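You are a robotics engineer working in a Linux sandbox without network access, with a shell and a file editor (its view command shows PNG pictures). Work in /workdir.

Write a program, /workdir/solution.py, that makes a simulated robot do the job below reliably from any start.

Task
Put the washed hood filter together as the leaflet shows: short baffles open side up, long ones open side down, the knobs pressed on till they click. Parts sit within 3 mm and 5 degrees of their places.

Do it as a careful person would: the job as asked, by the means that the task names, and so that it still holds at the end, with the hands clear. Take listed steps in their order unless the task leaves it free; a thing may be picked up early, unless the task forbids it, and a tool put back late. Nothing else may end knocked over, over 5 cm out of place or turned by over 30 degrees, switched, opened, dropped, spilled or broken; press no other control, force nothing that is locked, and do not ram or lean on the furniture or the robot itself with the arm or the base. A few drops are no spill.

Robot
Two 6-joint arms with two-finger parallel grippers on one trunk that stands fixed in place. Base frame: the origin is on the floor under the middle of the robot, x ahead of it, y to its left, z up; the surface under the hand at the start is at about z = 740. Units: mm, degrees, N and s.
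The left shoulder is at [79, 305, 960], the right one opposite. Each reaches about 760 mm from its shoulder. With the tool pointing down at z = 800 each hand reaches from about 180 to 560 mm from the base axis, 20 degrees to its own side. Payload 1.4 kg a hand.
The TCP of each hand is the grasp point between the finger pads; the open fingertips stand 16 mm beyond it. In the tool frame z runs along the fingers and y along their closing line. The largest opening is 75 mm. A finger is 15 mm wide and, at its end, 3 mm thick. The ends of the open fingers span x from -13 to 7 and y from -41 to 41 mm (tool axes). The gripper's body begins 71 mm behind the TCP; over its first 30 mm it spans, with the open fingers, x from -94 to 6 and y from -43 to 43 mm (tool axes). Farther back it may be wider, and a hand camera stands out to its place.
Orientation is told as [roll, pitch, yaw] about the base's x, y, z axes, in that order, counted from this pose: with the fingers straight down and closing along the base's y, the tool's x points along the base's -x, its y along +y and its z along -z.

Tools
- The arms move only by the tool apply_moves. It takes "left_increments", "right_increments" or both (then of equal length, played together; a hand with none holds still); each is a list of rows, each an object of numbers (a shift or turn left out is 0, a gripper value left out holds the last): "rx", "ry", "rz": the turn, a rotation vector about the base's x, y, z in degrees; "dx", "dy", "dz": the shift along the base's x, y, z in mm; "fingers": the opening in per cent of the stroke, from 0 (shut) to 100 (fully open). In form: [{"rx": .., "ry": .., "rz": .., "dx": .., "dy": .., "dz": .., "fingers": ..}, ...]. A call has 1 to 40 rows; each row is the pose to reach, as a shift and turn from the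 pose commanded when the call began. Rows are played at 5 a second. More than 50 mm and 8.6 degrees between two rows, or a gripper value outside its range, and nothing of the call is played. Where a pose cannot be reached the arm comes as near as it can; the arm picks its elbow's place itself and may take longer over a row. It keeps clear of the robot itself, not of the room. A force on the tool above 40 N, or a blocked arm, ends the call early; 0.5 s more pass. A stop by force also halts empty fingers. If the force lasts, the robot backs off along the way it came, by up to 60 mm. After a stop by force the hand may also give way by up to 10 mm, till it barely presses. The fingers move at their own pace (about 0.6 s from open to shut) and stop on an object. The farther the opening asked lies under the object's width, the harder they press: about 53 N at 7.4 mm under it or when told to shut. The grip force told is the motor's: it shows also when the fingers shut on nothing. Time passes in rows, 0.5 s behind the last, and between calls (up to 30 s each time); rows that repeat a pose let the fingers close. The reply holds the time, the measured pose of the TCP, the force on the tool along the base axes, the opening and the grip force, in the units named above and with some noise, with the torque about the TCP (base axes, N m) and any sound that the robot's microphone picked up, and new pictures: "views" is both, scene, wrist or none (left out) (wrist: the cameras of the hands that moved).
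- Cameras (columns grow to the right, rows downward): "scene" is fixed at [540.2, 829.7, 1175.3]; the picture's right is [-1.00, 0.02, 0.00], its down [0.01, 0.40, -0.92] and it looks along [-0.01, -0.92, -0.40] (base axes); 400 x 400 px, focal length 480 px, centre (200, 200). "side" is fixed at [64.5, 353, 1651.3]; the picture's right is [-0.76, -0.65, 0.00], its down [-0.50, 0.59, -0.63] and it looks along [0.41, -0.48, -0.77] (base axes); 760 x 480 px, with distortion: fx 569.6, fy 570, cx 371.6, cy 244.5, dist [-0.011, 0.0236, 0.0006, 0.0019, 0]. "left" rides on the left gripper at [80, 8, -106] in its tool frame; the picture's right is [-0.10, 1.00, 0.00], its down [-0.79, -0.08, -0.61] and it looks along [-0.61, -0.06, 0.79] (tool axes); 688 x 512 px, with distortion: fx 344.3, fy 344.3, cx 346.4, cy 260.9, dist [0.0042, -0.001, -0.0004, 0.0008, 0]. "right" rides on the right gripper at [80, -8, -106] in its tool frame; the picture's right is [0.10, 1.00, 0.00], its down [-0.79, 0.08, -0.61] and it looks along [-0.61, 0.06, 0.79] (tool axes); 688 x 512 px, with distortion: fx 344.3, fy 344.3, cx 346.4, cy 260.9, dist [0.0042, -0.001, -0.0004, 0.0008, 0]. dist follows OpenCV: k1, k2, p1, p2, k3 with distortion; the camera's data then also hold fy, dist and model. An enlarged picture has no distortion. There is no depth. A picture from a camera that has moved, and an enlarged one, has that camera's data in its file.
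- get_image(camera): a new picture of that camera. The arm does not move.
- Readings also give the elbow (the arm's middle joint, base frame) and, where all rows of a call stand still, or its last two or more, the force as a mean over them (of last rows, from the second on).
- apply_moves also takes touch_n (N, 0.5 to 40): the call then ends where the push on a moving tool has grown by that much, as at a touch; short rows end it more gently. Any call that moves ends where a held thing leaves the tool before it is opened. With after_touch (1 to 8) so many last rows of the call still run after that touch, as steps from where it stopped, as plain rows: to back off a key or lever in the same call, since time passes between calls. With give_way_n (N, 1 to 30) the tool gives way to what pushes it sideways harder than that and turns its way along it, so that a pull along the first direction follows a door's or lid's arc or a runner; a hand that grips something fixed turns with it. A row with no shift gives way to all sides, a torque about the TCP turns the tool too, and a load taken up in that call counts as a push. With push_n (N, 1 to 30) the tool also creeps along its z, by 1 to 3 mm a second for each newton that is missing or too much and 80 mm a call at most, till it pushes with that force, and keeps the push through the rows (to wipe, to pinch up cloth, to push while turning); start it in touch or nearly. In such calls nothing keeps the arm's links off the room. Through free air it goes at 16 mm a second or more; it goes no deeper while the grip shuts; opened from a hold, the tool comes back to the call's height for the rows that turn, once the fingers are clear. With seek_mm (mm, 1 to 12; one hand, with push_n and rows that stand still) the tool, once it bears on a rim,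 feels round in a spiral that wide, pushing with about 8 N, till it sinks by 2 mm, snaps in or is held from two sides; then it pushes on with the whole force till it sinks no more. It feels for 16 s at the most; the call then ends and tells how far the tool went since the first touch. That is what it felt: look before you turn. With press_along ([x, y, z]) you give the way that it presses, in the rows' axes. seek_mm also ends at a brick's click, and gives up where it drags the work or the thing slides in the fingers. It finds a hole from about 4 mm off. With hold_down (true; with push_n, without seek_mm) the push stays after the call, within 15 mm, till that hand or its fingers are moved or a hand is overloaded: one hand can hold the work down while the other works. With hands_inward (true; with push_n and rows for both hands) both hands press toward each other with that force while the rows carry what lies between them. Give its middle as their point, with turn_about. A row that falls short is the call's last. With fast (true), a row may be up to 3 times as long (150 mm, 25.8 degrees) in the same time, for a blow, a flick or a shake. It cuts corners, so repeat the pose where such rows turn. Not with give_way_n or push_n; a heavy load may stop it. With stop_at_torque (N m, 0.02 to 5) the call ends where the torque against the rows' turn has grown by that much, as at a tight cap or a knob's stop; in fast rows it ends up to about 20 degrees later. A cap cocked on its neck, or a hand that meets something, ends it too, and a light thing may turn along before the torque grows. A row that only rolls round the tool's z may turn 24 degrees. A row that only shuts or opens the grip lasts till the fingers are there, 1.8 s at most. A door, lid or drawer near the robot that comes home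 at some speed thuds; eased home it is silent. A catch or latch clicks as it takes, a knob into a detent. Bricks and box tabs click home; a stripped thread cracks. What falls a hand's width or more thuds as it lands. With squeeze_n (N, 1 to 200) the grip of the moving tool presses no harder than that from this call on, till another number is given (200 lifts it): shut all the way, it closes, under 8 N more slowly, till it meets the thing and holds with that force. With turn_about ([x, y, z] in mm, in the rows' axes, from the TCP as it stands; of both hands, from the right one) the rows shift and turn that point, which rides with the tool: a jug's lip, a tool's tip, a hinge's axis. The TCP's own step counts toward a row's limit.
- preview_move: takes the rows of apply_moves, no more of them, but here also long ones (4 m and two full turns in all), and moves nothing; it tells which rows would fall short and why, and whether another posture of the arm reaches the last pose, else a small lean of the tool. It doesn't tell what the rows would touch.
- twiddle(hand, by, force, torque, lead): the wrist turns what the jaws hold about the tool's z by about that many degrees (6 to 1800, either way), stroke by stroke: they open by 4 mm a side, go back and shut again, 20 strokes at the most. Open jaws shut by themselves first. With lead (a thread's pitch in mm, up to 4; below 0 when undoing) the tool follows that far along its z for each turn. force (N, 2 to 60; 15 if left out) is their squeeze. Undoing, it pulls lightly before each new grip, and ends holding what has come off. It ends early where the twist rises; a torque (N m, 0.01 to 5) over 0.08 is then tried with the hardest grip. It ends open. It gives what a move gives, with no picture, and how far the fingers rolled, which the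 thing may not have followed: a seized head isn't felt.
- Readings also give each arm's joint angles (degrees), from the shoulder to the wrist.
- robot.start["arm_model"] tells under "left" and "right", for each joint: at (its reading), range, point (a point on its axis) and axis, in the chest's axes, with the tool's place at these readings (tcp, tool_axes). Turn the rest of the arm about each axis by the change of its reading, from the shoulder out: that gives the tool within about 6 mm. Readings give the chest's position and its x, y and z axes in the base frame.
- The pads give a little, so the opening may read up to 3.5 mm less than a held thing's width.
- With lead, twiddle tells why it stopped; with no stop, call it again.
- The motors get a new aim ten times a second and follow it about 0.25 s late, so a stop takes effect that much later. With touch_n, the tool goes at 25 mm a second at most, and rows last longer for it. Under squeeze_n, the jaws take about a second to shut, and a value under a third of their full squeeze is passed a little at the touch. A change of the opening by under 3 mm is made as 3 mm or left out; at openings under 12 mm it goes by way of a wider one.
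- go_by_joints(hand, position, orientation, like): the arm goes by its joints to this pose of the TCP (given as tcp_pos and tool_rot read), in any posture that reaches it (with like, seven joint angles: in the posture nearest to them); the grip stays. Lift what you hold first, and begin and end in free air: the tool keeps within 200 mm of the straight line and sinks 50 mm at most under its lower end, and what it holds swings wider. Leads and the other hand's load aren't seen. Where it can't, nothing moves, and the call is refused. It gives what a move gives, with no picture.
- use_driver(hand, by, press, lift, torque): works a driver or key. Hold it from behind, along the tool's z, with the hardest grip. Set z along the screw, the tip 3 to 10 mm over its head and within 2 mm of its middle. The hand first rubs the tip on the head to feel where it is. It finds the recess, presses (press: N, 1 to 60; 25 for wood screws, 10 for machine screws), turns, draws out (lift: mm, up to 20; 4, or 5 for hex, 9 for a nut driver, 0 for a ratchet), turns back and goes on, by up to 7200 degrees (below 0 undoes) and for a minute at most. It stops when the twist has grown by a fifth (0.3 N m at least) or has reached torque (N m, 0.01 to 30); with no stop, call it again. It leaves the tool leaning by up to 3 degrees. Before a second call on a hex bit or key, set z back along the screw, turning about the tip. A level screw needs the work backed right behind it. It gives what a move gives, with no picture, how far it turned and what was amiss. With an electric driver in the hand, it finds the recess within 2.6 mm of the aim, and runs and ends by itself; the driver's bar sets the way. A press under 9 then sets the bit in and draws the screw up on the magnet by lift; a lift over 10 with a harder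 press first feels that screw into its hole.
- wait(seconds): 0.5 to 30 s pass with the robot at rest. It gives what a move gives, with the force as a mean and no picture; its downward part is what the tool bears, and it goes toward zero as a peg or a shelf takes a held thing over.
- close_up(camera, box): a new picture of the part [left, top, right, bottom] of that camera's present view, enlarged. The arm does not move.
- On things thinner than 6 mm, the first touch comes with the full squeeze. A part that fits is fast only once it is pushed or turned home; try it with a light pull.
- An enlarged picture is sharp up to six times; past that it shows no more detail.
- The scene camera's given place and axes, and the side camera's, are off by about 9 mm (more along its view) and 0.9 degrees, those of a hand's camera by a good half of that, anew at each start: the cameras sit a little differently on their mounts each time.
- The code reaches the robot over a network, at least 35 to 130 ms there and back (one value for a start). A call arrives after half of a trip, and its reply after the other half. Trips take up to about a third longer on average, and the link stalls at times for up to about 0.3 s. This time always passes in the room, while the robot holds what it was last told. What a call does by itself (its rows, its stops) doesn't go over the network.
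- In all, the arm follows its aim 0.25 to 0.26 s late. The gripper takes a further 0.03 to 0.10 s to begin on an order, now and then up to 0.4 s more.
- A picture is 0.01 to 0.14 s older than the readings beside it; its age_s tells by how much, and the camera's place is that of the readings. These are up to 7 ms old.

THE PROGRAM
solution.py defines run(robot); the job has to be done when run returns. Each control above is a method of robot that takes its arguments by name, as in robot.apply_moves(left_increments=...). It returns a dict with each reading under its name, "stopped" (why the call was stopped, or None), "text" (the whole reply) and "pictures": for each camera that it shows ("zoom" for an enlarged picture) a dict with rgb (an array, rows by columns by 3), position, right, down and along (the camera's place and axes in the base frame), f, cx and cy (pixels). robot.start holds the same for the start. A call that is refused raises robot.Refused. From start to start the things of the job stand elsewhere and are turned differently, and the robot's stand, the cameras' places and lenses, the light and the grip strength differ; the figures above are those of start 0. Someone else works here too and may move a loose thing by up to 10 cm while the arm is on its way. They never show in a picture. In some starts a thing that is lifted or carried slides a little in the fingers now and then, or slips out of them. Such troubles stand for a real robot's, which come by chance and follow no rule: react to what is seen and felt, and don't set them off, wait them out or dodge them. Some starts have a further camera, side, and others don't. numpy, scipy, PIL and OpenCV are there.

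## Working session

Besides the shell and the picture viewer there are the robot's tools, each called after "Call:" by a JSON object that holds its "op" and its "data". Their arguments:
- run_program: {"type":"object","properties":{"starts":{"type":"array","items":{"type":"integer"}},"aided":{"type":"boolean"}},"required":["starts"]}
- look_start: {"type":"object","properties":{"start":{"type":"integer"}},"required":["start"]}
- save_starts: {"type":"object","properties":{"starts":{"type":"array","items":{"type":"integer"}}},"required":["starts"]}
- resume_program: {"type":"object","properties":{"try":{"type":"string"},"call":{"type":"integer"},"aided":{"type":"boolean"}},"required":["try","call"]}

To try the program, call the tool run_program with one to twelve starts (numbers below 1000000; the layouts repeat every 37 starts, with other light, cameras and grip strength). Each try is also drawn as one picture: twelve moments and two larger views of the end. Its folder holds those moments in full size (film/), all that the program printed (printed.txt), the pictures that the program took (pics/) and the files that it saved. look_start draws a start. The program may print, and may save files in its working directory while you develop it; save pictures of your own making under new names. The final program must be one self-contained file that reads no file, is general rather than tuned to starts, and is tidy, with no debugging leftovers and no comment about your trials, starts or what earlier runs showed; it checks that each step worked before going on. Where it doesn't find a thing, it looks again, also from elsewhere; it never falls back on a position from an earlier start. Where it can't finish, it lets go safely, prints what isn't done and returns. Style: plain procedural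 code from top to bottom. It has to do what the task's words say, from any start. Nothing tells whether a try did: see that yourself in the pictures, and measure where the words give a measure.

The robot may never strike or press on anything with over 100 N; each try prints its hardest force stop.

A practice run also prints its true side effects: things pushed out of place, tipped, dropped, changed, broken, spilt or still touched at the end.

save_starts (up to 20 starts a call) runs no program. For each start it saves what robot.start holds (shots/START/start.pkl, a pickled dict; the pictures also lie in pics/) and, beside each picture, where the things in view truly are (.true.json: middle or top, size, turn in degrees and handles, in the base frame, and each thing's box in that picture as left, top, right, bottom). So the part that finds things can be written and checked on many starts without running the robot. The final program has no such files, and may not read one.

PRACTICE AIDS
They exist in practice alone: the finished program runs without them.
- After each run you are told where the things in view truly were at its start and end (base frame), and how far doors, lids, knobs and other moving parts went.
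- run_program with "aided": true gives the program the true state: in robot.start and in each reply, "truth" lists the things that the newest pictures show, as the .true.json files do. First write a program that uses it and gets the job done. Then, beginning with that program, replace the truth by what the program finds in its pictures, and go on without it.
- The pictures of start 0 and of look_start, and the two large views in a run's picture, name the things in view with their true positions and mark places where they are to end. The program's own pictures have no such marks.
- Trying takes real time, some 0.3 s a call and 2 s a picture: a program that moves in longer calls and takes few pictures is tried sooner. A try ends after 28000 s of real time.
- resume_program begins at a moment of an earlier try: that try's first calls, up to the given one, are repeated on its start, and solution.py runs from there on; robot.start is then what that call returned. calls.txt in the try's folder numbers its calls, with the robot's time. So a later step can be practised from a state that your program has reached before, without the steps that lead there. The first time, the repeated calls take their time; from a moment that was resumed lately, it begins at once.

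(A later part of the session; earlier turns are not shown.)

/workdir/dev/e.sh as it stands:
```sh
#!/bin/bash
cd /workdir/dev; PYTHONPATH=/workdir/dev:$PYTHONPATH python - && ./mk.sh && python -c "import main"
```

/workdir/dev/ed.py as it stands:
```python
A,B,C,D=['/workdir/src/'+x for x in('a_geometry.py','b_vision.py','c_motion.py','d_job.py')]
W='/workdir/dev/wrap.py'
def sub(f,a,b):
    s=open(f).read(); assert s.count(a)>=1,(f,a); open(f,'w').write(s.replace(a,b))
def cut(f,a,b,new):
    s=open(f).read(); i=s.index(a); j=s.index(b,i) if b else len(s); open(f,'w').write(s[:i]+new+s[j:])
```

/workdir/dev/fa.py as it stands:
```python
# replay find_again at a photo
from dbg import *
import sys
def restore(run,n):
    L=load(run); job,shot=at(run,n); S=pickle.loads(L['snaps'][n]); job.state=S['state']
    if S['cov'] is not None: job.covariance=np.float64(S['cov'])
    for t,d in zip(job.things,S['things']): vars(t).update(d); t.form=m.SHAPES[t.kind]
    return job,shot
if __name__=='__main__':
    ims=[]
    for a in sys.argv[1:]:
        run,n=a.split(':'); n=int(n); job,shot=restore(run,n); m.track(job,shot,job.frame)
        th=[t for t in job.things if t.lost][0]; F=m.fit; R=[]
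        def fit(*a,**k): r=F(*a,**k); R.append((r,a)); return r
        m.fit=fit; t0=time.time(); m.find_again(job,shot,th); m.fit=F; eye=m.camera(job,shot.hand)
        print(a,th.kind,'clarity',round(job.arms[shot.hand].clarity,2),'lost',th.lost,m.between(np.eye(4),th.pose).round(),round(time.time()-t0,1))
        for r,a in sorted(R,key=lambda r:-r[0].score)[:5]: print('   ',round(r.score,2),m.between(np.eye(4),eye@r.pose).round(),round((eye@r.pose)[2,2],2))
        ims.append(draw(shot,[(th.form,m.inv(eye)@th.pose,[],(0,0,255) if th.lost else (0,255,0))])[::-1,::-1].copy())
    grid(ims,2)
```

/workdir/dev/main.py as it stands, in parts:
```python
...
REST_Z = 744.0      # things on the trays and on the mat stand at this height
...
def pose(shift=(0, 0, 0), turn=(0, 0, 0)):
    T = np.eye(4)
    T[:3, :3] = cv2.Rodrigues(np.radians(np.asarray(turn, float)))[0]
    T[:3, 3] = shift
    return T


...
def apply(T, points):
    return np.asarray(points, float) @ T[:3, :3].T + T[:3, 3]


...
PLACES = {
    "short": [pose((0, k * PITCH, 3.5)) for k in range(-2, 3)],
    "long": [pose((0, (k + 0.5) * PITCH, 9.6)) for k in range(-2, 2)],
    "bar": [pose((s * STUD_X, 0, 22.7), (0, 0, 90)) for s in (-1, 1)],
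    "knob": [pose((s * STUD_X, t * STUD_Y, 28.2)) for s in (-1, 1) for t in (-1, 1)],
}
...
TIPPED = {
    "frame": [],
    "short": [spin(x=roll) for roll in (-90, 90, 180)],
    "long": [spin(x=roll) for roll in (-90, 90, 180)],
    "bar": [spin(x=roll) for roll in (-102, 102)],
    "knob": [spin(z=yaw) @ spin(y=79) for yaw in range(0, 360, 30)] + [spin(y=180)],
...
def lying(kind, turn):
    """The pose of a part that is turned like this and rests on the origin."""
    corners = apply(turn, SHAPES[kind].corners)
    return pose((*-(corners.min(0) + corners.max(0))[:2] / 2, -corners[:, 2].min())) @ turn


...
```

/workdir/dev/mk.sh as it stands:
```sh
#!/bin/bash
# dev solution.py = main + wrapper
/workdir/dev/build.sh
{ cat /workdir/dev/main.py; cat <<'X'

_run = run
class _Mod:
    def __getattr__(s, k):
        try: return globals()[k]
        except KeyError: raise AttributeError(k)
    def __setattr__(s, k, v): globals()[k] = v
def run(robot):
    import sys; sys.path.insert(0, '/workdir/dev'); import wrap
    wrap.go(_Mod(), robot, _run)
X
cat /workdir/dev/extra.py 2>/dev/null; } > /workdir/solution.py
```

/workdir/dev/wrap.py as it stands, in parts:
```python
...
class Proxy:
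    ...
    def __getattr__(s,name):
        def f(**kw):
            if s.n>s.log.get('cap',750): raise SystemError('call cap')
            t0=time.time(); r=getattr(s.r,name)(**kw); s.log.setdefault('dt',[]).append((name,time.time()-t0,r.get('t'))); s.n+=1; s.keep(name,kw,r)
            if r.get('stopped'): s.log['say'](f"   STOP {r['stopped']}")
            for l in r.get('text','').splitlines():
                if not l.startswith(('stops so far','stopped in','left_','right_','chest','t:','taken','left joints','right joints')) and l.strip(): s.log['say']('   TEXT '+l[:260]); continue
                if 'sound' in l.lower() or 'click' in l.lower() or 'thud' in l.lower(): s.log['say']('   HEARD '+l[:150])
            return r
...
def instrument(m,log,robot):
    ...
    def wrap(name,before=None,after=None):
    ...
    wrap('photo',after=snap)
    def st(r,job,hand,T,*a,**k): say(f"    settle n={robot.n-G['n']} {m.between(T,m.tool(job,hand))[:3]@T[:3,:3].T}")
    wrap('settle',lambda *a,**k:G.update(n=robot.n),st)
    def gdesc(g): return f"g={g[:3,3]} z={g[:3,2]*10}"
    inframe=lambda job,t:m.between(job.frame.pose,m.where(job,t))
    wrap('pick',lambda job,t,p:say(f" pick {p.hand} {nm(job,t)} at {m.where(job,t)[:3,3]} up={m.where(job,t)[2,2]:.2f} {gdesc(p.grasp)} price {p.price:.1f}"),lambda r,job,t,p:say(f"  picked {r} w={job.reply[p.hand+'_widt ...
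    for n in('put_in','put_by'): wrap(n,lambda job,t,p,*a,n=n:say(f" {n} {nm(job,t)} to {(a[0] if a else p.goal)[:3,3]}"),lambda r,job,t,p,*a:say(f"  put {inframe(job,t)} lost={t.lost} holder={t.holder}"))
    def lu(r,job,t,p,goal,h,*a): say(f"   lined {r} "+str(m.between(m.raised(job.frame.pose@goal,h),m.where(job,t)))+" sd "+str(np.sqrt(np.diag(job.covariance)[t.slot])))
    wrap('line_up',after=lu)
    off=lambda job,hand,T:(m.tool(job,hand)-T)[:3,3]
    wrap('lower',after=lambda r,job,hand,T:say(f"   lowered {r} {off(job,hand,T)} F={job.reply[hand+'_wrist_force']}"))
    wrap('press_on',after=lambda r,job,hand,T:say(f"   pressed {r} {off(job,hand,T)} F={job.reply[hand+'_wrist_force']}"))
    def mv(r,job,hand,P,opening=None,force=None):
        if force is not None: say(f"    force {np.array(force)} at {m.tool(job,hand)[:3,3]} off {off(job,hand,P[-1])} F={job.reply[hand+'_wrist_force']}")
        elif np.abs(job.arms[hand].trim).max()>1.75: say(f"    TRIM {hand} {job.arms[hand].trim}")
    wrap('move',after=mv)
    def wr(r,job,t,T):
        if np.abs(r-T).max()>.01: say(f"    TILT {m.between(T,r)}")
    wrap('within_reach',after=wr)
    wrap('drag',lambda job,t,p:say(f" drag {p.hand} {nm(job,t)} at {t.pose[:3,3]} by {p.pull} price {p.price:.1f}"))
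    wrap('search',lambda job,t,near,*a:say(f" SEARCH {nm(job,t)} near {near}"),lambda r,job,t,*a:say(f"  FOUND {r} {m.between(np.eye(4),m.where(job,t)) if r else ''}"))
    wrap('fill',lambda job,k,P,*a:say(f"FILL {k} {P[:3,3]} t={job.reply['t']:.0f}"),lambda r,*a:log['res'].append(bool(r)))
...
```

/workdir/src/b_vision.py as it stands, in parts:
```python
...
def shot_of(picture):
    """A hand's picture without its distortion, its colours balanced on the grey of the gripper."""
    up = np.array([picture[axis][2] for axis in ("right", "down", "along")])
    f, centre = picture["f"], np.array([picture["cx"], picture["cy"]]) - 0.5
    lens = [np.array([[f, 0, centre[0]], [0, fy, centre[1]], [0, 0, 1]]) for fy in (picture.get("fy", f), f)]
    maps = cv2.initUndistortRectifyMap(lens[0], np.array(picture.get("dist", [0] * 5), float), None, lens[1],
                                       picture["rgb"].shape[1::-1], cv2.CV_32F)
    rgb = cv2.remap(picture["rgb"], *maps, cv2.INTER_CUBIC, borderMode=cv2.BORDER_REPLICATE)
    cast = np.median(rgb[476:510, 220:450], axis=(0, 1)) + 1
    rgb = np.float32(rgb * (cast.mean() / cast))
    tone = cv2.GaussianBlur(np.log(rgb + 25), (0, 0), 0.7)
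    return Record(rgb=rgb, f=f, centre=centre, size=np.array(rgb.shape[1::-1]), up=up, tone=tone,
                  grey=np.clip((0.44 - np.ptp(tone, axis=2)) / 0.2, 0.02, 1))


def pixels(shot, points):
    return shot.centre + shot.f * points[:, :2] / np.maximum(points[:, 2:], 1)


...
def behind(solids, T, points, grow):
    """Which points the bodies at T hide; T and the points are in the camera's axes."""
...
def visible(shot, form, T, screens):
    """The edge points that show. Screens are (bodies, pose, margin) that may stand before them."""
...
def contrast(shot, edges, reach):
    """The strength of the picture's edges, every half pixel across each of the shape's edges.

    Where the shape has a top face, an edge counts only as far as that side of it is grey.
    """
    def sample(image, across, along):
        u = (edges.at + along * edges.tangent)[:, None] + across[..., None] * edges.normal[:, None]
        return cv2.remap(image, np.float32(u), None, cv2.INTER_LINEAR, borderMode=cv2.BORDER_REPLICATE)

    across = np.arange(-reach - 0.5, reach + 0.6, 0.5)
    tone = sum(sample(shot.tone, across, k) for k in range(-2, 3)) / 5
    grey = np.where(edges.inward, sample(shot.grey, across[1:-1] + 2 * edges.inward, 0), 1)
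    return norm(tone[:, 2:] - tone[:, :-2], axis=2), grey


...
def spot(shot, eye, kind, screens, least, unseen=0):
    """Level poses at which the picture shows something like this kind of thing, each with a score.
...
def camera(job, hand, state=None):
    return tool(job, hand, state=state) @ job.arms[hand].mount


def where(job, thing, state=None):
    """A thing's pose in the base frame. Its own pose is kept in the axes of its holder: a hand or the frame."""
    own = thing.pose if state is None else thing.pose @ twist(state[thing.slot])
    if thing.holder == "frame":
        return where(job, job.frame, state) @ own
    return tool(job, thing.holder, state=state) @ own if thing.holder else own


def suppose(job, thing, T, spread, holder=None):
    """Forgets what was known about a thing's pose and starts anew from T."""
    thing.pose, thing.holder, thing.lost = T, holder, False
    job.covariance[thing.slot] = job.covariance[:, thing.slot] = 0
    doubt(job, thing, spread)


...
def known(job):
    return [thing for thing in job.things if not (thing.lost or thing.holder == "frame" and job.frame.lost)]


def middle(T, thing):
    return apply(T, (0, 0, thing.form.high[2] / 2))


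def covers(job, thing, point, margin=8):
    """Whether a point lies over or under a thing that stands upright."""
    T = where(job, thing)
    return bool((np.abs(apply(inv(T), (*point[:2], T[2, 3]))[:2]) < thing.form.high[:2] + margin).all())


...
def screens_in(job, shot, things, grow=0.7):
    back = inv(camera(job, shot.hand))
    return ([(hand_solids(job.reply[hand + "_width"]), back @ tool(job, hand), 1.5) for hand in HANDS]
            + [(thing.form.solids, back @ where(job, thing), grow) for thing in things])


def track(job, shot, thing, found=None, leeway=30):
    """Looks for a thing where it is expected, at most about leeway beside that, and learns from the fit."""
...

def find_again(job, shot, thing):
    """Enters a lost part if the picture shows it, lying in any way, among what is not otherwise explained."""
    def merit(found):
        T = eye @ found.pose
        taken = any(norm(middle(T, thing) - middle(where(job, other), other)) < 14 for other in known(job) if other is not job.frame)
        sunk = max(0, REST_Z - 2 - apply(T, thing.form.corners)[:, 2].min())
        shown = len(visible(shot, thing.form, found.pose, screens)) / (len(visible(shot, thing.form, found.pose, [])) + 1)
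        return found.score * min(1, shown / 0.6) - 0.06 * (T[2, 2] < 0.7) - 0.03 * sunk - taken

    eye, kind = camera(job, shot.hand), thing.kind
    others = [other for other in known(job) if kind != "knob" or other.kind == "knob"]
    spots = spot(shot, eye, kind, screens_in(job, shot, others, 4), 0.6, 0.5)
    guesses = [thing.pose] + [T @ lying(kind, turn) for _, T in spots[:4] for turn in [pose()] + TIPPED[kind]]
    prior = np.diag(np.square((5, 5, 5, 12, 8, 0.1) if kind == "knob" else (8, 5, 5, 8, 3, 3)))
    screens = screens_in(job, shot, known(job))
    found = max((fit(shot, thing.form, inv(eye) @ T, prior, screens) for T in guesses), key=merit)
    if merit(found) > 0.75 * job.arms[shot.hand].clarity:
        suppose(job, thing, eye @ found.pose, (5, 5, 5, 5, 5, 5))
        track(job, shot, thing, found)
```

```bash
cd /workdir/dev; ./e.sh <<'X'
from ed import *
sub(B,'''up=up, tone=tone,
                  grey=np.clip((0.44 - np.ptp(tone, axis=2)) / 0.2, 0.02, 1))''','''up=up, tone=tone,
                  grey=np.clip((0.44 - np.ptp(tone, axis=2)) / 0.2, 0.02, 1), explained=np.zeros_like(tone[..., 0]))''')
sub(B,'''    Where the shape has a top face, an edge counts only as far as that side of it is grey.
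''','''    Also how much each counts: half if it is explained otherwise, and at a top face as far as that side is grey.
''')
sub(B,'''    return norm(tone[:, 2:] - tone[:, :-2], axis=2), grey
''','''    return norm(tone[:, 2:] - tone[:, :-2], axis=2), grey * (1 - sample(shot.explained, across[1:-1], 0) / 2)
''')
cut(B,'def find_again',None,'''def mark_explained(job, shot):
    """Marks in the picture where the edges of the known things lie."""
    for thing in known(job):
        T = inv(camera(job, shot.hand)) @ where(job, thing)
        index = visible(shot, thing.form, T, screens_in(job, shot, [other for other in known(job) if other is not thing]))
        u = np.rint(pixels(shot, apply(T, thing.form.points[index]))).astype(int)
        shot.explained[u[:, 1], u[:, 0]] = 1
    shot.explained = cv2.dilate(shot.explained, np.ones((5, 5)))


def stray_edges(job, shot):
    """Level poses along the longest unexplained straight edges that lie over the known things."""
    eye, found = camera(job, shot.hand), []
    lines = cv2.createLineSegmentDetector().detect(np.uint8(np.clip(shot.rgb.min(2), 0, 255)))[0]
    for ends in () if lines is None else lines.reshape(-1, 2, 2):
        rays = np.c_[(ends - shot.centre) / shot.f, (1, 1)] @ eye[:3, :3].T
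        a, b = eye[:3, 3] + rays * (REST_Z + 28 - eye[2, 3]) / np.minimum(rays[:, 2:], -0.01)
        u = np.clip(np.linspace(*ends, 30), 0, shot.size - 1).astype(int)
        length = norm(b - a) * (1 - shot.explained[u[:, 1], u[:, 0]].mean())
        if length > 30 and any(covers(job, thing, (a + b) / 2) for thing in known(job)):
            if not any(behind(*screen[:2], apply(inv(eye), [(a + b) / 2]), 4)[0] for screen in screens_in(job, shot, [])):
                found.append((length, pose((a + b) / 2 - (0, 0, 11), (0, 0, np.degrees(np.arctan2(*(b - a)[1::-1]))))))
    return [T for _, T in sorted(found, key=lambda f: -f[0])]


def guesses_for(job, shot, thing):
    """Poses near which a lost part may lie, each with its spread: on the table, or on top of other things."""
    eye, kind, turns = camera(job, shot.hand), thing.kind, [pose()] + TIPPED[thing.kind]
    others = [other for other in known(job) if kind != "knob" or other.kind == "knob"]
    spots = [T for _, T in spot(shot, eye, kind, screens_in(job, shot, others, 4), 0.6, 0.5)[:4]]
    if kind == "knob":
        spots += [pose((eye - T)[:3, 3] * 19 / (eye - T)[2, 3]) @ T for T in spots if covers(job, job.frame, T[:3, 3], 20)]
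        return [(T @ lying(kind, turn), (5, 5, 5, 12, 8, 0.1)) for T in spots for turn in turns]
    guesses = [(T @ lying(kind, turn), (8, 5, 5, 8, 3, 3)) for T in spots for turn in turns]
    guesses += [(T, (8, 5, 5, 8, 3, 3)) for T in [thing.pose] + [job.frame.pose @ place for place in PLACES[kind]]]
    return guesses + [(T @ pose((0, side * thing.form.high[1], 0)) @ lying(kind, turn), (20, 7, 8, 12, 5, 2))
                      for T in stray_edges(job, shot)[:4] for side in (-0.8, 0.8) for turn in turns]


def find_again(job, shot, thing):
    """Enters a lost part if the picture shows it, lying in any way, among what is not otherwise explained."""
    def merit(found):
        T = eye @ found.pose
        taken = any(norm(middle(T, thing) - middle(where(job, other), other)) < 14 for other in known(job) if other is not job.frame)
        sunk = max(0, REST_Z - 2 - apply(T, thing.form.corners)[:, 2].min())
        shown = len(visible(shot, thing.form, found.pose, screens)) / (len(visible(shot, thing.form, found.pose, [])) + 1)
        return found.score * min(1, shown / 0.6) - 0.06 * (T[2, 2] < 0.7) - 0.03 * sunk - taken

    eye, screens = camera(job, shot.hand), screens_in(job, shot, known(job))
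    mark_explained(job, shot)
    fits = [fit(shot, thing.form, inv(eye) @ T, np.diag(np.square(spread)), screens) for T, spread in guesses_for(job, shot, thing)]
    found = max(fits, key=merit, default=None)
    if found and merit(found) > 0.72 * job.arms[shot.hand].clarity:
        suppose(job, thing, eye @ found.pose, (5, 5, 5, 5, 5, 5))
        track(job, shot, thing, found)
''')
sub(W,'''            t0=time.time(); r=getattr(s.r,name)(**kw);''','''            t0=time.time(); cutk=None
            if name=='apply_moves' and s.log.get('drop') is not None:
                (key,rows),=kw.items(); u=s.log.pop('drop'); cutk=int(min(len(rows),4+u*(len(rows)-2))); w=s.log['calls'][-1][2][key.split('_')[0]+'_width']
                kw={key:[dict(x,fingers=(w+22)/.75) if i>=cutk-2 else x for i,x in enumerate(rows[:cutk])]}; s.r.apply_moves(**kw); s.log['say'](f"   INJECT row {cutk} of {len(rows)}"); kw={key:[{'fingers':0}]}
            r=getattr(s.r,name)(**kw)
            if cutk: r=dict(r,stopped='injected: the held thing left the tool')
           ''')
sub(W,'''    wrap('line_up',after=lu)
''','''    wrap('line_up',after=lu)
    rnd=np.random.default_rng(int(abs(robot.start['left_tcp_pos'][0])*10)+getattr(m,'SEED',0))
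    def inj(r,job,t,p):
        if r and G.get('dropped') is not t and rnd.random()<getattr(m,'DROP',{}).get(t.kind,0): log['drop']=rnd.random()**.7; G['dropped']=t
    wrap('pick',after=inj)
''')
X
cat > extra.py <<'X'
DROP=dict(short=.3,long=.3,bar=.5,knob=.4); SEED=1
_search=search
def search(job,thing,near,*a):
    job.searches=getattr(job,'searches',0)+1
    if job.searches>30: raise SystemError('too many searches')
    job.views=0
    r=_search(job,thing,near,*a); job.views=-999
    return r
_look_at=look_at
def look_at(job,*a,**k):
    job.views=getattr(job,'views',-999)+1
    if job.views>7: raise SystemError('search too long')
    return _look_at(job,*a,**k)
X
sed -i "s/s.log.get('cap',750)/s.log.get('cap',900)/" wrap.py; sed -n 12,20p wrap.py; ./mk.sh; python fa.py 015_start9:497 015_start9:502 015_start5:70 013_start1:150 013_start5:167 013_start5:55 | grep -v "^   "
```

```text
            if s.n>s.log.get('cap',900): raise SystemError('call cap')
            t0=time.time(); cutk=None
            if name=='apply_moves' and s.log.get('drop') is not None:
                (key,rows),=kw.items(); u=s.log.pop('drop'); cutk=int(min(len(rows),4+u*(len(rows)-2))); w=s.log['calls'][-1][2][key.split('_')[0]+'_width']
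                kw={key:[dict(x,fingers=(w+22)/.75) if i>=cutk-2 else x for i,x in enumerate(rows[:cutk])]}; s.r.apply_moves(**kw); s.log['say'](f"   INJECT row {cutk} of {len(rows)}"); kw={key:[{'fingers':0}]}
            r=getattr(s.r,name)(**kw)
            if cutk: r=dict(r,stopped='injected: the held thing left the tool')
            s.log.setdefault('dt',[]).append((name,time.time()-t0,r.get('t'))); s.n+=1; s.keep(name,kw,r)
            if r.get('stopped'): s.log['say'](f"   STOP {r['stopped']}")
015_start9:497 knob clarity 0.75 lost False [370.  82. 744.   0.   1.   0.] 6.3
015_start9:502 knob clarity 0.77 lost True [645. -18. 741.  -2.   1.  -0.] 6.2
015_start5:70 short clarity 0.74 lost False [560. 252. 752.   2.  -3.  61.] 6.2
013_start1:150 short clarity 0.69 lost False [569. 288. 745.  -0.  -1.  87.] 7.0
013_start5:167 short clarity 0.68 lost False [645. 360. 761.  71. -70. -68.] 5.4
013_start5:55 short clarity 0.71 lost False [605. -55. 761.   9.  -2.  14.] 6.8
```

Call:
{"op": "run_program", "data": {"starts": [2,3,4,6,10,12,14,19], "aided": true}}

```text
start 2: the program ran to its end; ended at 126 s after 48 calls; force stops 0; side effects: filter short0 is still touched; picture: runs/016_start2/film.png
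truly, at the start (base frame, mm): filter frame middle [538.0, 91.0, 763.0], turned -91.0 degrees; short baffle middle [341.0, 449.0, 750.0], turned 4.0 degrees; short baffle middle [403.0, 456.0, 750.0], turned 2.0 degrees; short baffle middle [466.0, 454.0, 750.0], turned 4.0 degrees; short baffle middle [529.0, 461.0, 750.0], turned 2.0 degrees; short baffle middle [592.0, 460.0, 750.0], turned 4.0 degrees; long baffle middle [453.0, -269.0, 750.0], turned -3.0 degrees; long baffle middle [516.0, -267.0, 750.0], turned -1.0 degrees; long baffle middle [579.0, -274.0, 750.0], turned -3.0 degrees; long baffle middle [642.0, -272.0, 750.0], turned -1.0 degrees; clamp bar middle [308.0, 133.0, 762.0], turned -89.0 degrees; clamp bar middle [356.0, 134.0, 762.0], turned -89.0 degrees; black snap knob middle [393.0, -183.0, 754.0], turned -92.0 degrees; black snap knob middle [391.0, -237.0, 754.0], turned -92.0 degrees; black snap knob middle [389.0, -291.0, 754.0], turned -92.0 degrees; black snap knob middle [387.0, -345.0, 754.0], turned -92.0 degrees
truly, at the end (base frame, mm): filter frame middle [538.0, 91.0, 763.0], turned -91.0 degrees; short baffle middle [534.0, -13.0, 760.0], turned -91.0 degrees; short baffle middle [403.0, 456.0, 750.0], turned 2.0 degrees; short baffle middle [467.0, 454.0, 750.0], turned 4.0 degrees; short baffle middle [529.0, 461.0, 750.0], turned 2.0 degrees; short baffle middle [592.0, 460.0, 750.0], turned 4.0 degrees; long baffle middle [453.0, -269.0, 750.0], turned -3.0 degrees; long baffle middle [516.0, -267.0, 750.0], turned -1.0 degrees; long baffle middle [579.0, -274.0, 750.0], turned -3.0 degrees; long baffle middle [642.0, -272.0, 750.0], turned -1.0 degrees; clamp bar middle [308.0, 133.0, 762.0], turned -89.0 degrees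; clamp bar middle [356.0, 134.0, 762.0], turned -89.0 degrees; black snap knob middle [393.0, -183.0, 754.0], turned -92.0 degrees; black snap knob middle [391.0, -237.0, 754.0], turned -92.0 degrees; black snap knob middle [389.0, -291.0, 754.0], turned -92.0 degrees; black snap knob middle [387.0, -345.0, 754.0], turned -92.0 degrees
carry
    elif not put_in(job, thing, plan) and holds(job, plan):
             ~~~~~~^^^^^^^^^^^^^^^^^^
  File "/workdir/dev/wrap.py", line 33, in g
    r=f(*a,**k)
  File "solution.py", line 1270, in put_in
    if press_on(job, hand, seat) if kind == "knob" else lower(job, hand, seat, (-4, -9, -3, 2, 6)):
                                                        ~~~~~^^^^^^^^^^^^^^^^^^^^^^^^^^^^^^^^^^^^^
  File "/workdir/dev/wrap.py", line 34, in g
    if after: after(r,*a,**k)
              ~~~~~^^^^^^^^^^
TypeError: instrument.<locals>.<lambda>() takes 4 positional arguments but 5 were given

res  calls 48 real 305 in calls 171 cpu 57

start 3: the program ran to its end; ended at 123 s after 41 calls; force stops 0; side effects: filter short0 is still touched; picture: runs/016_start3/film.png
truly, at the start (base frame, mm): filter frame middle [562.0, 50.0, 763.0], turned -90.0 degrees; short baffle middle [363.0, 388.0, 750.0], turned 3.0 degrees; short baffle middle [426.0, 394.0, 750.0], turned 1.0 degrees; short baffle middle [489.0, 391.0, 750.0], turned 3.0 degrees; short baffle middle [552.0, 397.0, 750.0], turned 1.0 degrees; short baffle middle [615.0, 395.0, 750.0], turned 3.0 degrees; long baffle middle [446.0, -302.0, 750.0], turned -14.0 degrees; long baffle middle [508.0, -313.0, 750.0], turned -12.0 degrees; long baffle middle [569.0, -331.0, 750.0], turned -14.0 degrees; long baffle middle [631.0, -342.0, 750.0],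 turned -12.0 degrees; clamp bar middle [357.0, 83.0, 762.0], turned -90.0 degrees; clamp bar middle [405.0, 83.0, 762.0], turned -90.0 degrees; black snap knob middle [404.0, -206.0, 754.0], turned -103.0 degrees; black snap knob middle [392.0, -259.0, 754.0], turned -103.0 degrees; black snap knob middle [379.0, -311.0, 754.0], turned -103.0 degrees; black snap knob middle [367.0, -364.0, 754.0], turned -103.0 degrees
truly, at the end (base frame, mm): filter frame middle [562.0, 50.0, 763.0], turned -90.0 degrees; short baffle middle [562.0, -55.0, 756.0], turned -90.0 degrees; short baffle middle [426.0, 394.0, 750.0], turned 1.0 degrees; short baffle middle [489.0, 391.0, 750.0], turned 3.0 degrees; short baffle middle [552.0, 397.0, 750.0], turned 1.0 degrees; short baffle middle [615.0, 395.0, 750.0], turned 3.0 degrees; long baffle middle [446.0, -302.0, 750.0], turned -14.0 degrees; long baffle middle [508.0, -313.0, 750.0], turned -12.0 degrees; long baffle middle [569.0, -331.0, 750.0], turned -14.0 degrees; long baffle middle [631.0, -342.0, 750.0], turned -12.0 degrees; clamp bar middle [357.0, 83.0, 762.0], turned -90.0 degrees; clamp bar middle [405.0, 83.0, 762.0], turned -90.0 degrees; black snap knob middle [404.0, -206.0, 754.0], turned -103.0 degrees; black snap knob middle [392.0, -259.0, 754.0], turned -103.0 degrees; black snap knob middle [379.0, -311.0, 754.0], turned -103.0 degrees; black snap knob middle [367.0, -364.0, 754.0], turned -103.0 degrees
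carry
    elif not put_in(job, thing, plan) and holds(job, plan):
             ~~~~~~^^^^^^^^^^^^^^^^^^
  File "/workdir/dev/wrap.py", line 33, in g
    r=f(*a,**k)
  File "solution.py", line 1270, in put_in
    if press_on(job, hand, seat) if kind == "knob" else lower(job, hand, seat, (-4, -9, -3, 2, 6)):
                                                        ~~~~~^^^^^^^^^^^^^^^^^^^^^^^^^^^^^^^^^^^^^
  File "/workdir/dev/wrap.py", line 34, in g
    if after: after(r,*a,**k)
              ~~~~~^^^^^^^^^^
TypeError: instrument.<locals>.<lambda>() takes 4 positional arguments but 5 were given

res  calls 41 real 289 in calls 156 cpu 58

start 4: the program ran to its end; ended at 119 s after 41 calls; force stops 0; side effects: filter short0 is still touched; picture: runs/016_start4/film.png
truly, at the start (base frame, mm): filter frame middle [525.0, -35.0, 763.0], turned -90.0 degrees; short baffle middle [390.0, 302.0, 750.0], turned 4.0 degrees; short baffle middle [453.0, 309.0, 750.0], turned 2.0 degrees; short baffle middle [516.0, 308.0, 750.0], turned 4.0 degrees; short baffle middle [579.0, 314.0, 750.0], turned 2.0 degrees; short baffle middle [642.0, 313.0, 750.0], turned 4.0 degrees; long baffle middle [424.0, -375.0, 750.0], turned -5.0 degrees; long baffle middle [487.0, -375.0, 750.0], turned -3.0 degrees; long baffle middle [550.0, -384.0, 750.0], turned -5.0 degrees; long baffle middle [613.0, -385.0, 750.0], turned -3.0 degrees; clamp bar middle [299.0, -54.0, 762.0], turned -88.0 degrees; clamp bar middle [347.0, -52.0, 762.0], turned -88.0 degrees; black snap knob middle [368.0, -287.0, 754.0], turned -94.0 degrees; black snap knob middle [364.0, -341.0, 754.0], turned -94.0 degrees; black snap knob middle [360.0, -395.0, 754.0], turned -94.0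 degrees; black snap knob middle [355.0, -449.0, 754.0], turned -94.0 degrees
truly, at the end (base frame, mm): filter frame middle [525.0, -35.0, 763.0], turned -90.0 degrees; short baffle middle [526.0, -139.0, 755.0], turned 90.0 degrees; short baffle middle [453.0, 309.0, 750.0], turned 2.0 degrees; short baffle middle [516.0, 308.0, 750.0], turned 4.0 degrees; short baffle middle [579.0, 314.0, 750.0], turned 2.0 degrees; short baffle middle [642.0, 313.0, 750.0], turned 4.0 degrees; long baffle middle [424.0, -375.0, 750.0], turned -5.0 degrees; long baffle middle [487.0, -375.0, 750.0], turned -3.0 degrees; long baffle middle [550.0, -384.0, 750.0], turned -5.0 degrees; long baffle middle [613.0, -385.0, 750.0], turned -3.0 degrees; clamp bar middle [299.0, -54.0, 762.0], turned -88.0 degrees; clamp bar middle [347.0, -52.0, 762.0], turned -88.0 degrees; black snap knob middle [368.0, -287.0, 754.0], turned -94.0 degrees; black snap knob middle [364.0, -341.0, 754.0], turned -94.0 degrees; black snap knob middle [360.0, -395.0, 754.0], turned -94.0 degrees; black snap knob middle [355.0, -449.0, 754.0], turned -94.0 degrees
carry
    elif not put_in(job, thing, plan) and holds(job, plan):
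             ~~~~~~^^^^^^^^^^^^^^^^^^
  File "/workdir/dev/wrap.py", line 33, in g
    r=f(*a,**k)
  File "solution.py", line 1270, in put_in
    if press_on(job, hand, seat) if kind == "knob" else lower(job, hand, seat, (-4, -9, -3, 2, 6)):
                                                        ~~~~~^^^^^^^^^^^^^^^^^^^^^^^^^^^^^^^^^^^^^
  File "/workdir/dev/wrap.py", line 34, in g
    if after: after(r,*a,**k)
              ~~~~~^^^^^^^^^^
TypeError: instrument.<locals>.<lambda>() takes 4 positional arguments but 5 were given

res  calls 41 real 267 in calls 145 cpu 55

start 6: the program ran to its end; ended at 120 s after 43 calls; force stops 0; side effects: filter short0 is still touched; picture: runs/016_start6/film.png
truly, at the start (base frame, mm): filter frame middle [531.0, 44.0, 763.0], turned -87.0 degrees; short baffle middle [336.0, 425.0, 750.0], turned -5.0 degrees; short baffle middle [400.0, 422.0, 750.0], turned -7.0 degrees; short baffle middle [462.0, 411.0, 750.0], turned -5.0 degrees; short baffle middle [525.0, 409.0, 750.0], turned -7.0 degrees; short baffle middle [587.0, 398.0, 750.0], turned -5.0 degrees; long baffle middle [370.0, -307.0, 750.0], turned -4.0 degrees; long baffle middle [433.0, -306.0, 750.0], turned -2.0 degrees; long baffle middle [496.0, -313.0, 750.0], turned -4.0 degrees; long baffle middle [559.0, -312.0, 750.0], turned -2.0 degrees; clamp bar middle [317.0, 57.0, 762.0], turned -89.0 degrees; clamp bar middle [365.0, 58.0, 762.0], turned -89.0 degrees; black snap knob middle [311.0, -221.0, 754.0], turned -93.0 degrees; black snap knob middle [308.0, -275.0, 754.0], turned -93.0 degrees; black snap knob middle [306.0, -329.0, 754.0], turned -93.0 degrees; black snap knob middle [303.0, -383.0, 754.0], turned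 -93.0 degrees
truly, at the end (base frame, mm): filter frame middle [531.0, 44.0, 763.0], turned -87.0 degrees; short baffle middle [537.0, -60.0, 756.0], turned -87.0 degrees; short baffle middle [400.0, 422.0, 750.0], turned -7.0 degrees; short baffle middle [462.0, 411.0, 750.0], turned -5.0 degrees; short baffle middle [525.0, 409.0, 750.0], turned -7.0 degrees; short baffle middle [587.0, 398.0, 750.0], turned -5.0 degrees; long baffle middle [370.0, -307.0, 750.0], turned -4.0 degrees; long baffle middle [433.0, -306.0, 750.0], turned -2.0 degrees; long baffle middle [496.0, -313.0, 750.0], turned -4.0 degrees; long baffle middle [559.0, -312.0, 750.0], turned -2.0 degrees; clamp bar middle [317.0, 57.0, 762.0], turned -89.0 degrees; clamp bar middle [365.0, 58.0, 762.0], turned -89.0 degrees; black snap knob middle [311.0, -221.0, 754.0], turned -93.0 degrees; black snap knob middle [308.0, -275.0, 754.0], turned -93.0 degrees; black snap knob middle [306.0, -329.0, 754.0], turned -93.0 degrees; black snap knob middle [303.0, -383.0, 754.0], turned -93.0 degrees
carry
    elif not put_in(job, thing, plan) and holds(job, plan):
             ~~~~~~^^^^^^^^^^^^^^^^^^
  File "/workdir/dev/wrap.py", line 33, in g
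    r=f(*a,**k)
  File "solution.py", line 1270, in put_in
    if press_on(job, hand, seat) if kind == "knob" else lower(job, hand, seat, (-4, -9, -3, 2, 6)):
                                                        ~~~~~^^^^^^^^^^^^^^^^^^^^^^^^^^^^^^^^^^^^^
  File "/workdir/dev/wrap.py", line 34, in g
    if after: after(r,*a,**k)
              ~~~~~^^^^^^^^^^
TypeError: instrument.<locals>.<lambda>() takes 4 positional arguments but 5 were given

res  calls 43 real 268 in calls 149 cpu 54

start 10: the program ran to its end; ended at 178 s after 61 calls; force stops 0; side effects: filter short0 is still touched; picture: runs/016_start10/film.png
truly, at the start (base frame, mm): filter frame middle [548.0, 40.0, 763.0], turned -91.0 degrees; short baffle middle [378.0, 388.0, 750.0], turned 1.0 degrees; short baffle middle [441.0, 392.0, 750.0], turned -1.0 degrees; short baffle middle [504.0, 388.0, 750.0], turned 1.0 degrees; short baffle middle [567.0, 392.0, 750.0], turned -1.0 degrees; short baffle middle [630.0, 388.0, 750.0], turned 1.0 degrees; long baffle middle [381.0, -295.0, 750.0], turned 0.0 degrees; long baffle middle [444.0, -290.0, 750.0], turned 2.0 degrees; long baffle middle [507.0, -293.0, 750.0], turned 0.0 degrees; long baffle middle [570.0, -288.0, 750.0], turned 2.0 degrees; clamp bar middle [299.0, 59.0, 762.0], turned -94.0 degrees; clamp bar middle [347.0, 55.0, 762.0], turned -94.0 degrees; black snap knob middle [316.0, -213.0, 754.0], turned -89.0 degrees; black snap knob middle [317.0, -267.0, 754.0], turned -89.0 degrees; black snap knob middle [318.0, -321.0, 754.0], turned -89.0 degrees; black snap knob middle [319.0, -375.0, 754.0], turned -89.0 degrees
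truly, at the end (base frame, mm): filter frame middle [548.0, 40.0, 763.0], turned -91.0 degrees; short baffle middle [544.0, -64.0, 756.0], turned -91.0 degrees; short baffle middle [441.0, 392.0, 750.0], turned -1.0 degrees; short baffle middle [504.0, 388.0, 750.0], turned 1.0 degrees; short baffle middle [567.0, 392.0, 750.0], turned -1.0 degrees; short baffle middle [630.0, 388.0, 750.0], turned 1.0 degrees; long baffle middle [381.0, -295.0, 750.0], turned 0.0 degrees; long baffle middle [444.0, -290.0, 750.0], turned 2.0 degrees; long baffle middle [507.0, -293.0, 750.0], turned 0.0 degrees; long baffle middle [570.0, -288.0, 750.0], turned 2.0 degrees; clamp bar middle [299.0, 59.0, 762.0], turned -94.0 degrees; clamp bar middle [347.0, 55.0, 762.0], turned -94.0 degrees; black snap knob middle [316.0, -213.0, 754.0], turned -89.0 degrees; black snap knob middle [317.0, -267.0, 754.0], turned -89.0 degrees; black snap knob middle [318.0, -321.0, 754.0], turned -89.0 degrees; black snap knob middle [319.0, -375.0, 754.0], turned -89.0 degrees
carry
    elif not put_in(job, thing, plan) and holds(job, plan):
             ~~~~~~^^^^^^^^^^^^^^^^^^
  File "/workdir/dev/wrap.py", line 33, in g
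    r=f(*a,**k)
  File "solution.py", line 1270, in put_in
    if press_on(job, hand, seat) if kind == "knob" else lower(job, hand, seat, (-4, -9, -3, 2, 6)):
                                                        ~~~~~^^^^^^^^^^^^^^^^^^^^^^^^^^^^^^^^^^^^^
  File "/workdir/dev/wrap.py", line 34, in g
    if after: after(r,*a,**k)
              ~~~~~^^^^^^^^^^
TypeError: instrument.<locals>.<lambda>() takes 4 positional arguments but 5 were given

res  calls 60 real 369 in calls 216 cpu 82

start 12: the program ran to its end; ended at 137 s after 40 calls; force stops 0; side effects: none; picture: runs/016_start12/film.png
truly, at the start (base frame, mm): filter frame middle [548.0, 109.0, 763.0], turned -91.0 degrees; short baffle middle [363.0, 441.0, 750.0], turned 1.0 degrees; short baffle middle [426.0, 445.0, 750.0], turned -1.0 degrees; short baffle middle [489.0, 441.0, 750.0], turned 1.0 degrees; short baffle middle [552.0, 444.0, 750.0], turned -1.0 degrees; short baffle middle [615.0, 440.0, 750.0], turned 1.0 degrees; long baffle middle [388.0, -248.0, 750.0], turned -6.0 degrees; long baffle middle [451.0, -250.0, 750.0], turned -4.0 degrees; long baffle middle [513.0, -260.0, 750.0], turned -6.0 degrees; long baffle middle [576.0, -261.0, 750.0], turned -4.0 degrees; clamp bar middle [307.0, 118.0, 762.0], turned -85.0 degrees; clamp bar middle [355.0, 122.0, 762.0], turned -85.0 degrees; black snap knob middle [332.0, -160.0, 754.0], turned -95.0 degrees; black snap knob middle [327.0, -214.0, 754.0], turned -95.0 degrees; black snap knob middle [323.0, -268.0, 754.0], turned -95.0 degrees; black snap knob middle [318.0, -322.0, 754.0], turned -95.0 degrees
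truly, at the end (base frame, mm): filter frame middle [548.0, 109.0, 763.0], turned -91.0 degrees; short baffle middle [363.0, 441.0, 750.0], turned 1.0 degrees; short baffle middle [426.0, 445.0, 750.0], turned -1.0 degrees; short baffle middle [489.0, 441.0, 750.0], turned 1.0 degrees; short baffle middle [552.0, 444.0, 750.0], turned -1.0 degrees; short baffle middle [615.0, 440.0, 750.0], turned 1.0 degrees; long baffle middle [388.0, -248.0, 750.0], turned -6.0 degrees; long baffle middle [451.0, -250.0, 750.0], turned -4.0 degrees; long baffle middle [513.0, -260.0, 750.0], turned -6.0 degrees; long baffle middle [576.0, -261.0, 750.0], turned -4.0 degrees; clamp bar middle [307.0, 118.0, 762.0], turned -85.0 degrees; clamp bar middle [355.0, 122.0, 762.0], turned -85.0 degrees; black snap knob middle [332.0, -160.0, 754.0], turned -95.0 degrees; black snap knob middle [327.0, -214.0, 754.0], turned -95.0 degrees; black snap knob middle [323.0, -268.0, 754.0], turned -95.0 degrees; black snap knob middle [318.0, -322.0, 754.0], turned -95.0 degrees
f thing.lost and not search(job, thing, np.mean(alike or [frame.pose[:3, 3]], axis=0)):
                          ~~~~~~^^^^^^^^^^^^^^^^^^^^^^^^^^^^^^^^^^^^^^^^^^^^^^^^^^^^^^^^^^^
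  File "/workdir/dev/wrap.py", line 33, in g
    r=f(*a,**k)
  File "solution.py", line 1422, in search
    r=_search(job,thing,near,*a); job.views=-999
  File "solution.py", line 1080, in search
    shot = look_at(job, hand, point)
  File "solution.py", line 1427, in look_at
    if job.views>7: raise SystemError('search too long')
                    ^^^^^^^^^^^^^^^^^^^^^^^^^^^^^^^^^^^^
SystemError: search too long

res  calls 40 real 304 in calls 159 cpu 82

start 14: the program ran to its end; ended at 208 s after 104 calls; force stops 0; side effects: filter short0 is still touched; picture: runs/016_start14/film.png
truly, at the start (base frame, mm): filter frame middle [623.0, 96.0, 763.0], turned -89.0 degrees; short baffle middle [423.0, 432.0, 750.0], turned 12.0 degrees; short baffle middle [484.0, 448.0, 750.0], turned 10.0 degrees; short baffle middle [547.0, 456.0, 750.0], turned 12.0 degrees; short baffle middle [608.0, 472.0, 750.0], turned 10.0 degrees; short baffle middle [670.0, 480.0, 750.0], turned 12.0 degrees; long baffle middle [504.0, -270.0, 750.0], turned 2.0 degrees; long baffle middle [567.0, -263.0, 750.0], turned 4.0 degrees; long baffle middle [630.0, -264.0, 750.0], turned 2.0 degrees; long baffle middle [692.0, -257.0, 750.0], turned 4.0 degrees; clamp bar middle [394.0, 121.0, 762.0], turned -88.0 degrees; clamp bar middle [442.0, 123.0, 762.0], turned -88.0 degrees; black snap knob middle [437.0, -191.0, 754.0], turned -87.0 degrees; black snap knob middle [439.0, -245.0, 754.0], turned -87.0 degrees; black snap knob middle [442.0, -299.0, 754.0], turned -87.0 degrees; black snap knob middle [445.0, -353.0, 754.0], turned -87.0 degrees
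truly, at the end (base frame, mm): filter frame middle [584.0, 85.0, 763.0], turned -88.0 degrees; short baffle middle [587.0, -18.0, 758.0], turned -88.0 degrees; short baffle middle [484.0, 448.0, 750.0], turned 10.0 degrees; short baffle middle [547.0, 456.0, 750.0], turned 12.0 degrees; short baffle middle [608.0, 472.0, 750.0], turned 10.0 degrees; short baffle middle [670.0, 480.0, 750.0], turned 12.0 degrees; long baffle middle [504.0, -270.0, 750.0], turned 2.0 degrees; long baffle middle [567.0, -263.0, 750.0], turned 4.0 degrees; long baffle middle [630.0, -264.0, 750.0], turned 2.0 degrees; long baffle middle [692.0, -257.0, 750.0], turned 4.0 degrees; clamp bar middle [394.0, 121.0, 762.0], turned -88.0 degrees; clamp bar middle [442.0, 123.0, 762.0], turned -88.0 degrees; black snap knob middle [437.0, -191.0, 754.0], turned -87.0 degrees; black snap knob middle [439.0, -245.0, 754.0], turned -87.0 degrees; black snap knob middle [442.0, -299.0, 754.0], turned -87.0 degrees; black snap knob middle [445.0, -353.0, 754.0], turned -87.0 degrees
carry
    elif not put_in(job, thing, plan) and holds(job, plan):
             ~~~~~~^^^^^^^^^^^^^^^^^^
  File "/workdir/dev/wrap.py", line 33, in g
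    r=f(*a,**k)
  File "solution.py", line 1270, in put_in
    if press_on(job, hand, seat) if kind == "knob" else lower(job, hand, seat, (-4, -9, -3, 2, 6)):
                                                        ~~~~~^^^^^^^^^^^^^^^^^^^^^^^^^^^^^^^^^^^^^
  File "/workdir/dev/wrap.py", line 34, in g
    if after: after(r,*a,**k)
              ~~~~~^^^^^^^^^^
TypeError: instrument.<locals>.<lambda>() takes 4 positional arguments but 5 were given

res  calls 104 real 450 in calls 304 cpu 72

start 19: the program ran to its end; ended at 122 s after 43 calls; force stops 0; side effects: filter short0 is still touched; picture: runs/016_start19/film.png
truly, at the start (base frame, mm): filter frame middle [562.0, 0.0, 763.0], turned -90.0 degrees; short baffle middle [440.0, 368.0, 750.0], turned -3.0 degrees; short baffle middle [503.0, 368.0, 750.0], turned -5.0 degrees; short baffle middle [565.0, 359.0, 750.0], turned -3.0 degrees; short baffle middle [628.0, 358.0, 750.0], turned -5.0 degrees; short baffle middle [691.0, 350.0, 750.0], turned -3.0 degrees; long baffle middle [440.0, -364.0, 750.0], turned -7.0 degrees; long baffle middle [503.0, -367.0, 750.0], turned -5.0 degrees; long baffle middle [565.0, -378.0, 750.0], turned -7.0 degrees; long baffle middle [628.0, -380.0, 750.0], turned -5.0 degrees; clamp bar middle [352.0, 4.0, 762.0], turned -89.0 degrees; clamp bar middle [400.0, 5.0, 762.0], turned -89.0 degrees; black snap knob middle [386.0, -275.0, 754.0], turned -96.0 degrees; black snap knob middle [380.0, -329.0, 754.0], turned -96.0 degrees; black snap knob middle [374.0, -383.0, 754.0], turned -96.0 degrees; black snap knob middle [369.0, -436.0, 754.0], turned -96.0 degrees
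truly, at the end (base frame, mm): filter frame middle [562.0, 0.0, 763.0], turned -90.0 degrees; short baffle middle [562.0, -104.0, 755.0], turned -90.0 degrees; short baffle middle [503.0, 368.0, 750.0], turned -5.0 degrees; short baffle middle [565.0, 359.0, 750.0], turned -3.0 degrees; short baffle middle [628.0, 358.0, 750.0], turned -5.0 degrees; short baffle middle [691.0, 350.0, 750.0], turned -3.0 degrees; long baffle middle [440.0, -364.0, 750.0], turned -7.0 degrees; long baffle middle [503.0, -367.0, 750.0], turned -5.0 degrees; long baffle middle [565.0, -378.0, 750.0], turned -7.0 degrees; long baffle middle [628.0, -380.0, 750.0], turned -5.0 degrees; clamp bar middle [352.0, 4.0, 762.0], turned -89.0 degrees; clamp bar middle [400.0, 5.0, 762.0], turned -89.0 degrees; black snap knob middle [386.0, -275.0, 754.0], turned -96.0 degrees; black snap knob middle [380.0, -329.0, 754.0], turned -96.0 degrees; black snap knob middle [374.0, -383.0, 754.0], turned -96.0 degrees; black snap knob middle [369.0, -436.0, 754.0], turned -96.0 degrees
carry
    elif not put_in(job, thing, plan) and holds(job, plan):
             ~~~~~~^^^^^^^^^^^^^^^^^^
  File "/workdir/dev/wrap.py", line 33, in g
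    r=f(*a,**k)
  File "solution.py", line 1270, in put_in
    if press_on(job, hand, seat) if kind == "knob" else lower(job, hand, seat, (-4, -9, -3, 2, 6)):
                                                        ~~~~~^^^^^^^^^^^^^^^^^^^^^^^^^^^^^^^^^^^^^
  File "/workdir/dev/wrap.py", line 34, in g
    if after: after(r,*a,**k)
              ~~~~~^^^^^^^^^^
TypeError: instrument.<locals>.<lambda>() takes 4 positional arguments but 5 were given

res  calls 43 real 295 in calls 165 cpu 57
```

```bash
cd /workdir/dev; sed -i "s/wrap('lower',after=lambda r,job,hand,T:/wrap('lower',after=lambda r,job,hand,T,*a:/" wrap.py; cd ..; grep -v "frame0 ok" runs/016_start12/trace.txt | cut -c1-120 | head -36; for s in 2 14; do grep -B8 Traceback runs/016_start$s/trace.txt | cut -c1-130; done; grep "drag\|FOUND" runs/016_start14/trace.txt
```

```text
   0  SEARCH frame0 near [550  40]
   3   FOUND True [542.1 110.5 744.   -0.   -0.    1.4]
   7      #3 l long6 ok 0.80 [-0.3  0.2  2.5 -0.3  0.2  0. ]
   7      #4 l bar10 ok 0.76 [ 1.3 -1.4 -0.6  1.2 -0.1  0.9]
   7      #5 l bar11 ok 0.78 [-0.  -0.7 -0.   0.8 -0.2  0.9]
   7      #6 l knob12 ok 0.83 [ 0.8 -8.7 -3.9  0.  -0.  -0.1]
   7      #7 l knob13 ok 0.83 [ 3.6 -9.1 -4.   0.  -0.  -0. ]
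   7      #8 l short1 ok 0.70 [-1.2  8.3  1.9 -0.2  0.  -2. ]
   7      #9 l knob14 ok 0.82 [  4.2 -14.8  -2.2  -0.   -0.    0. ]
   9      #11 l short2 ok 0.80 [-2.7 -1.2  2.3  0.1  0.   0.8]
   9      #12 l short3 ok 0.82 [-0.8 -3.1  1.6  0.4  0.1 -1.1]
  11      #14 l short3 ok 0.79 [ 0.2 -0.1  0.4 -0.1 -0.  -0. ]
  11      #15 l short4 ok 0.81 [-1.2 -1.6  0.6  0.4  0.1  0.8]
  11      #16 l short5 ok 0.80 [ 0.2 -3.7  0.6  0.5  0.  -1.2]
  13      #18 l short5 ok 0.80 [-0.1  0.4  0.3  0.3  0.  -0.1]
  20      #22 r bar11 ok 0.74 [ 0.5 -0.5  0.8  1.1 -0.1  0. ]
  20      #23 r bar10 ok 0.71 [ 0.4 -0.2  0.8  1.3 -0.   0. ]
  22      #25 r knob15 ok 0.72 [-1.   3.7 -1.4  0.1  0.1 -0. ]
  22      #26 r knob14 ok 0.75 [-0.   0.7 -1.2  0.   0.1 -0. ]
  22      #27 r knob12 ok 0.73 [-0.   0.5 -1.1 -0.1  0.1 -0. ]
  22      #28 r long6 ok 0.79 [-0.7  1.7  3.2 -0.9  0.2 -0.1]
  22      #29 r knob13 ok 0.78 [ 0.5  1.1 -2.  -0.1  0.  -0. ]
  22      #30 r short1 ok 0.60 [-0.4  2.5  5.2 -0.3  0.   0. ]
  24      #32 r long6 ok 0.80 [-0.3  0.2  1.9 -0.4  0.1  0. ]
  24      #33 r long7 ok 0.81 [-0.8  2.6  1.9 -0.9  0.1 -1.8]
  24      #34 r long8 ok 0.79 [ 3.5 -2.3  1.4 -1.   0.1  0.1]
  26      #36 r long8 ok 0.80 [ 0.2 -0.8  0.6 -0.7  0.1  0.1]
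  26  SEARCH long9 near [ 510.4 -253.1  744. ]
  28      #38 r long7 ok 0.81 [ 0.1  0.5  0.8 -0.7  0.1 -0.1]
  28      #39 r long6 ok 0.80 [-0.1  0.3  0.9 -0.1  0.  -0.1]
  28      #40 r long8 ok 0.79 [ 0.1  0.8  0.8 -0.7  0.  -0. ]
  30      #42 r long8 ok 0.79 [ 0.2  0.5  0.6 -0.5 -0.1  0.1]
  30      #43 r long7 ok 0.82 [ 0.1  0.3  0.6 -0.2 -0.1  0. ]
  32      #45 r long6 ok 0.80 [-0.3  0.8  1.6 -0.4 -0.1  0.1]
  32      #46 r long7 ok 0.79 [ 0.1  0.8  1.1 -0.5 -0.1  0.1]
  34      #48 r long8 ok 0.82 [-0.9 -0.1  0.8 -0.5  0.  -0.1]
  41      #45 l short1* ok 0.77 [ 0.3 -0.1 -0.4 -0.2  0.1 -0. ]
  43     settle n=2 [ 2.  -0.5  0.5]
  44      #46 l frame0 ok 0.68 [-0.4 -0.3 -0.4 -0.  -0.  -0.1]
  44      #47 l short1* ok 0.76 [ 0.2 -0.1 -0.2 -0.1  0.  -0. ]
  46     settle n=2 [0.6 0.1 0.8]
  47      #48 l frame0 ok 0.67 [ 0.  -0.2  0.5 -0.1  0.  -0.1]
  47      #49 l short1* ok 0.78 [ 0.1 -0.  -0.1  0.   0.  -0. ]
  47    lined True [ 0.4  0.1  1.1  0.1  0.1 -0.1] sd [0.5 0.2 0.5 0.3 0.4 0.2]
  48 Traceback (most recent call last):
 100     settle n=2 [-2.7  1.9 -1.3]
 101      #68 l frame0 ok 0.58 [ 0.5  0.7  0.3 -0.  -0.   0.1]
 101      #69 l short1* ok 0.69 [ 0.  -0.  -0.1  0.   0.1 -0. ]
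 102     TRIM left [ 0.  -0.1 -0.3 -1.8  1.7  1.2]
 103     TRIM left [ 0.1  0.1 -0.4 -1.8  1.7  1. ]
 103     settle n=2 [-3.2  2.7 -1.7]
 103    lined True [-3.3  3.  -2.4  0.5  0.7 -0. ] sd [0.6 0.2 0.5 0.2 0.4 0.1]
 104     TRIM left [ 0.   0.1 -0.7 -1.8  1.7  1. ]
 104 Traceback (most recent call last):
   3   FOUND True [616.5  95.7 744.   -0.   -0.    1.3]
  26  drag left frame0 at [611.3 104.1 743.4] by [-30.   -0.8  -0. ] price 0.9
  52   FOUND True [594.2 102.9 743.9  -0.1   0.5   2.1]
  52  drag left frame0 at [594.2 102.9 743.9] by [-10.   -0.4  -0. ] price 0.8
  74   FOUND True [573.   95.5 743.9  -0.    0.5   2.8]
```

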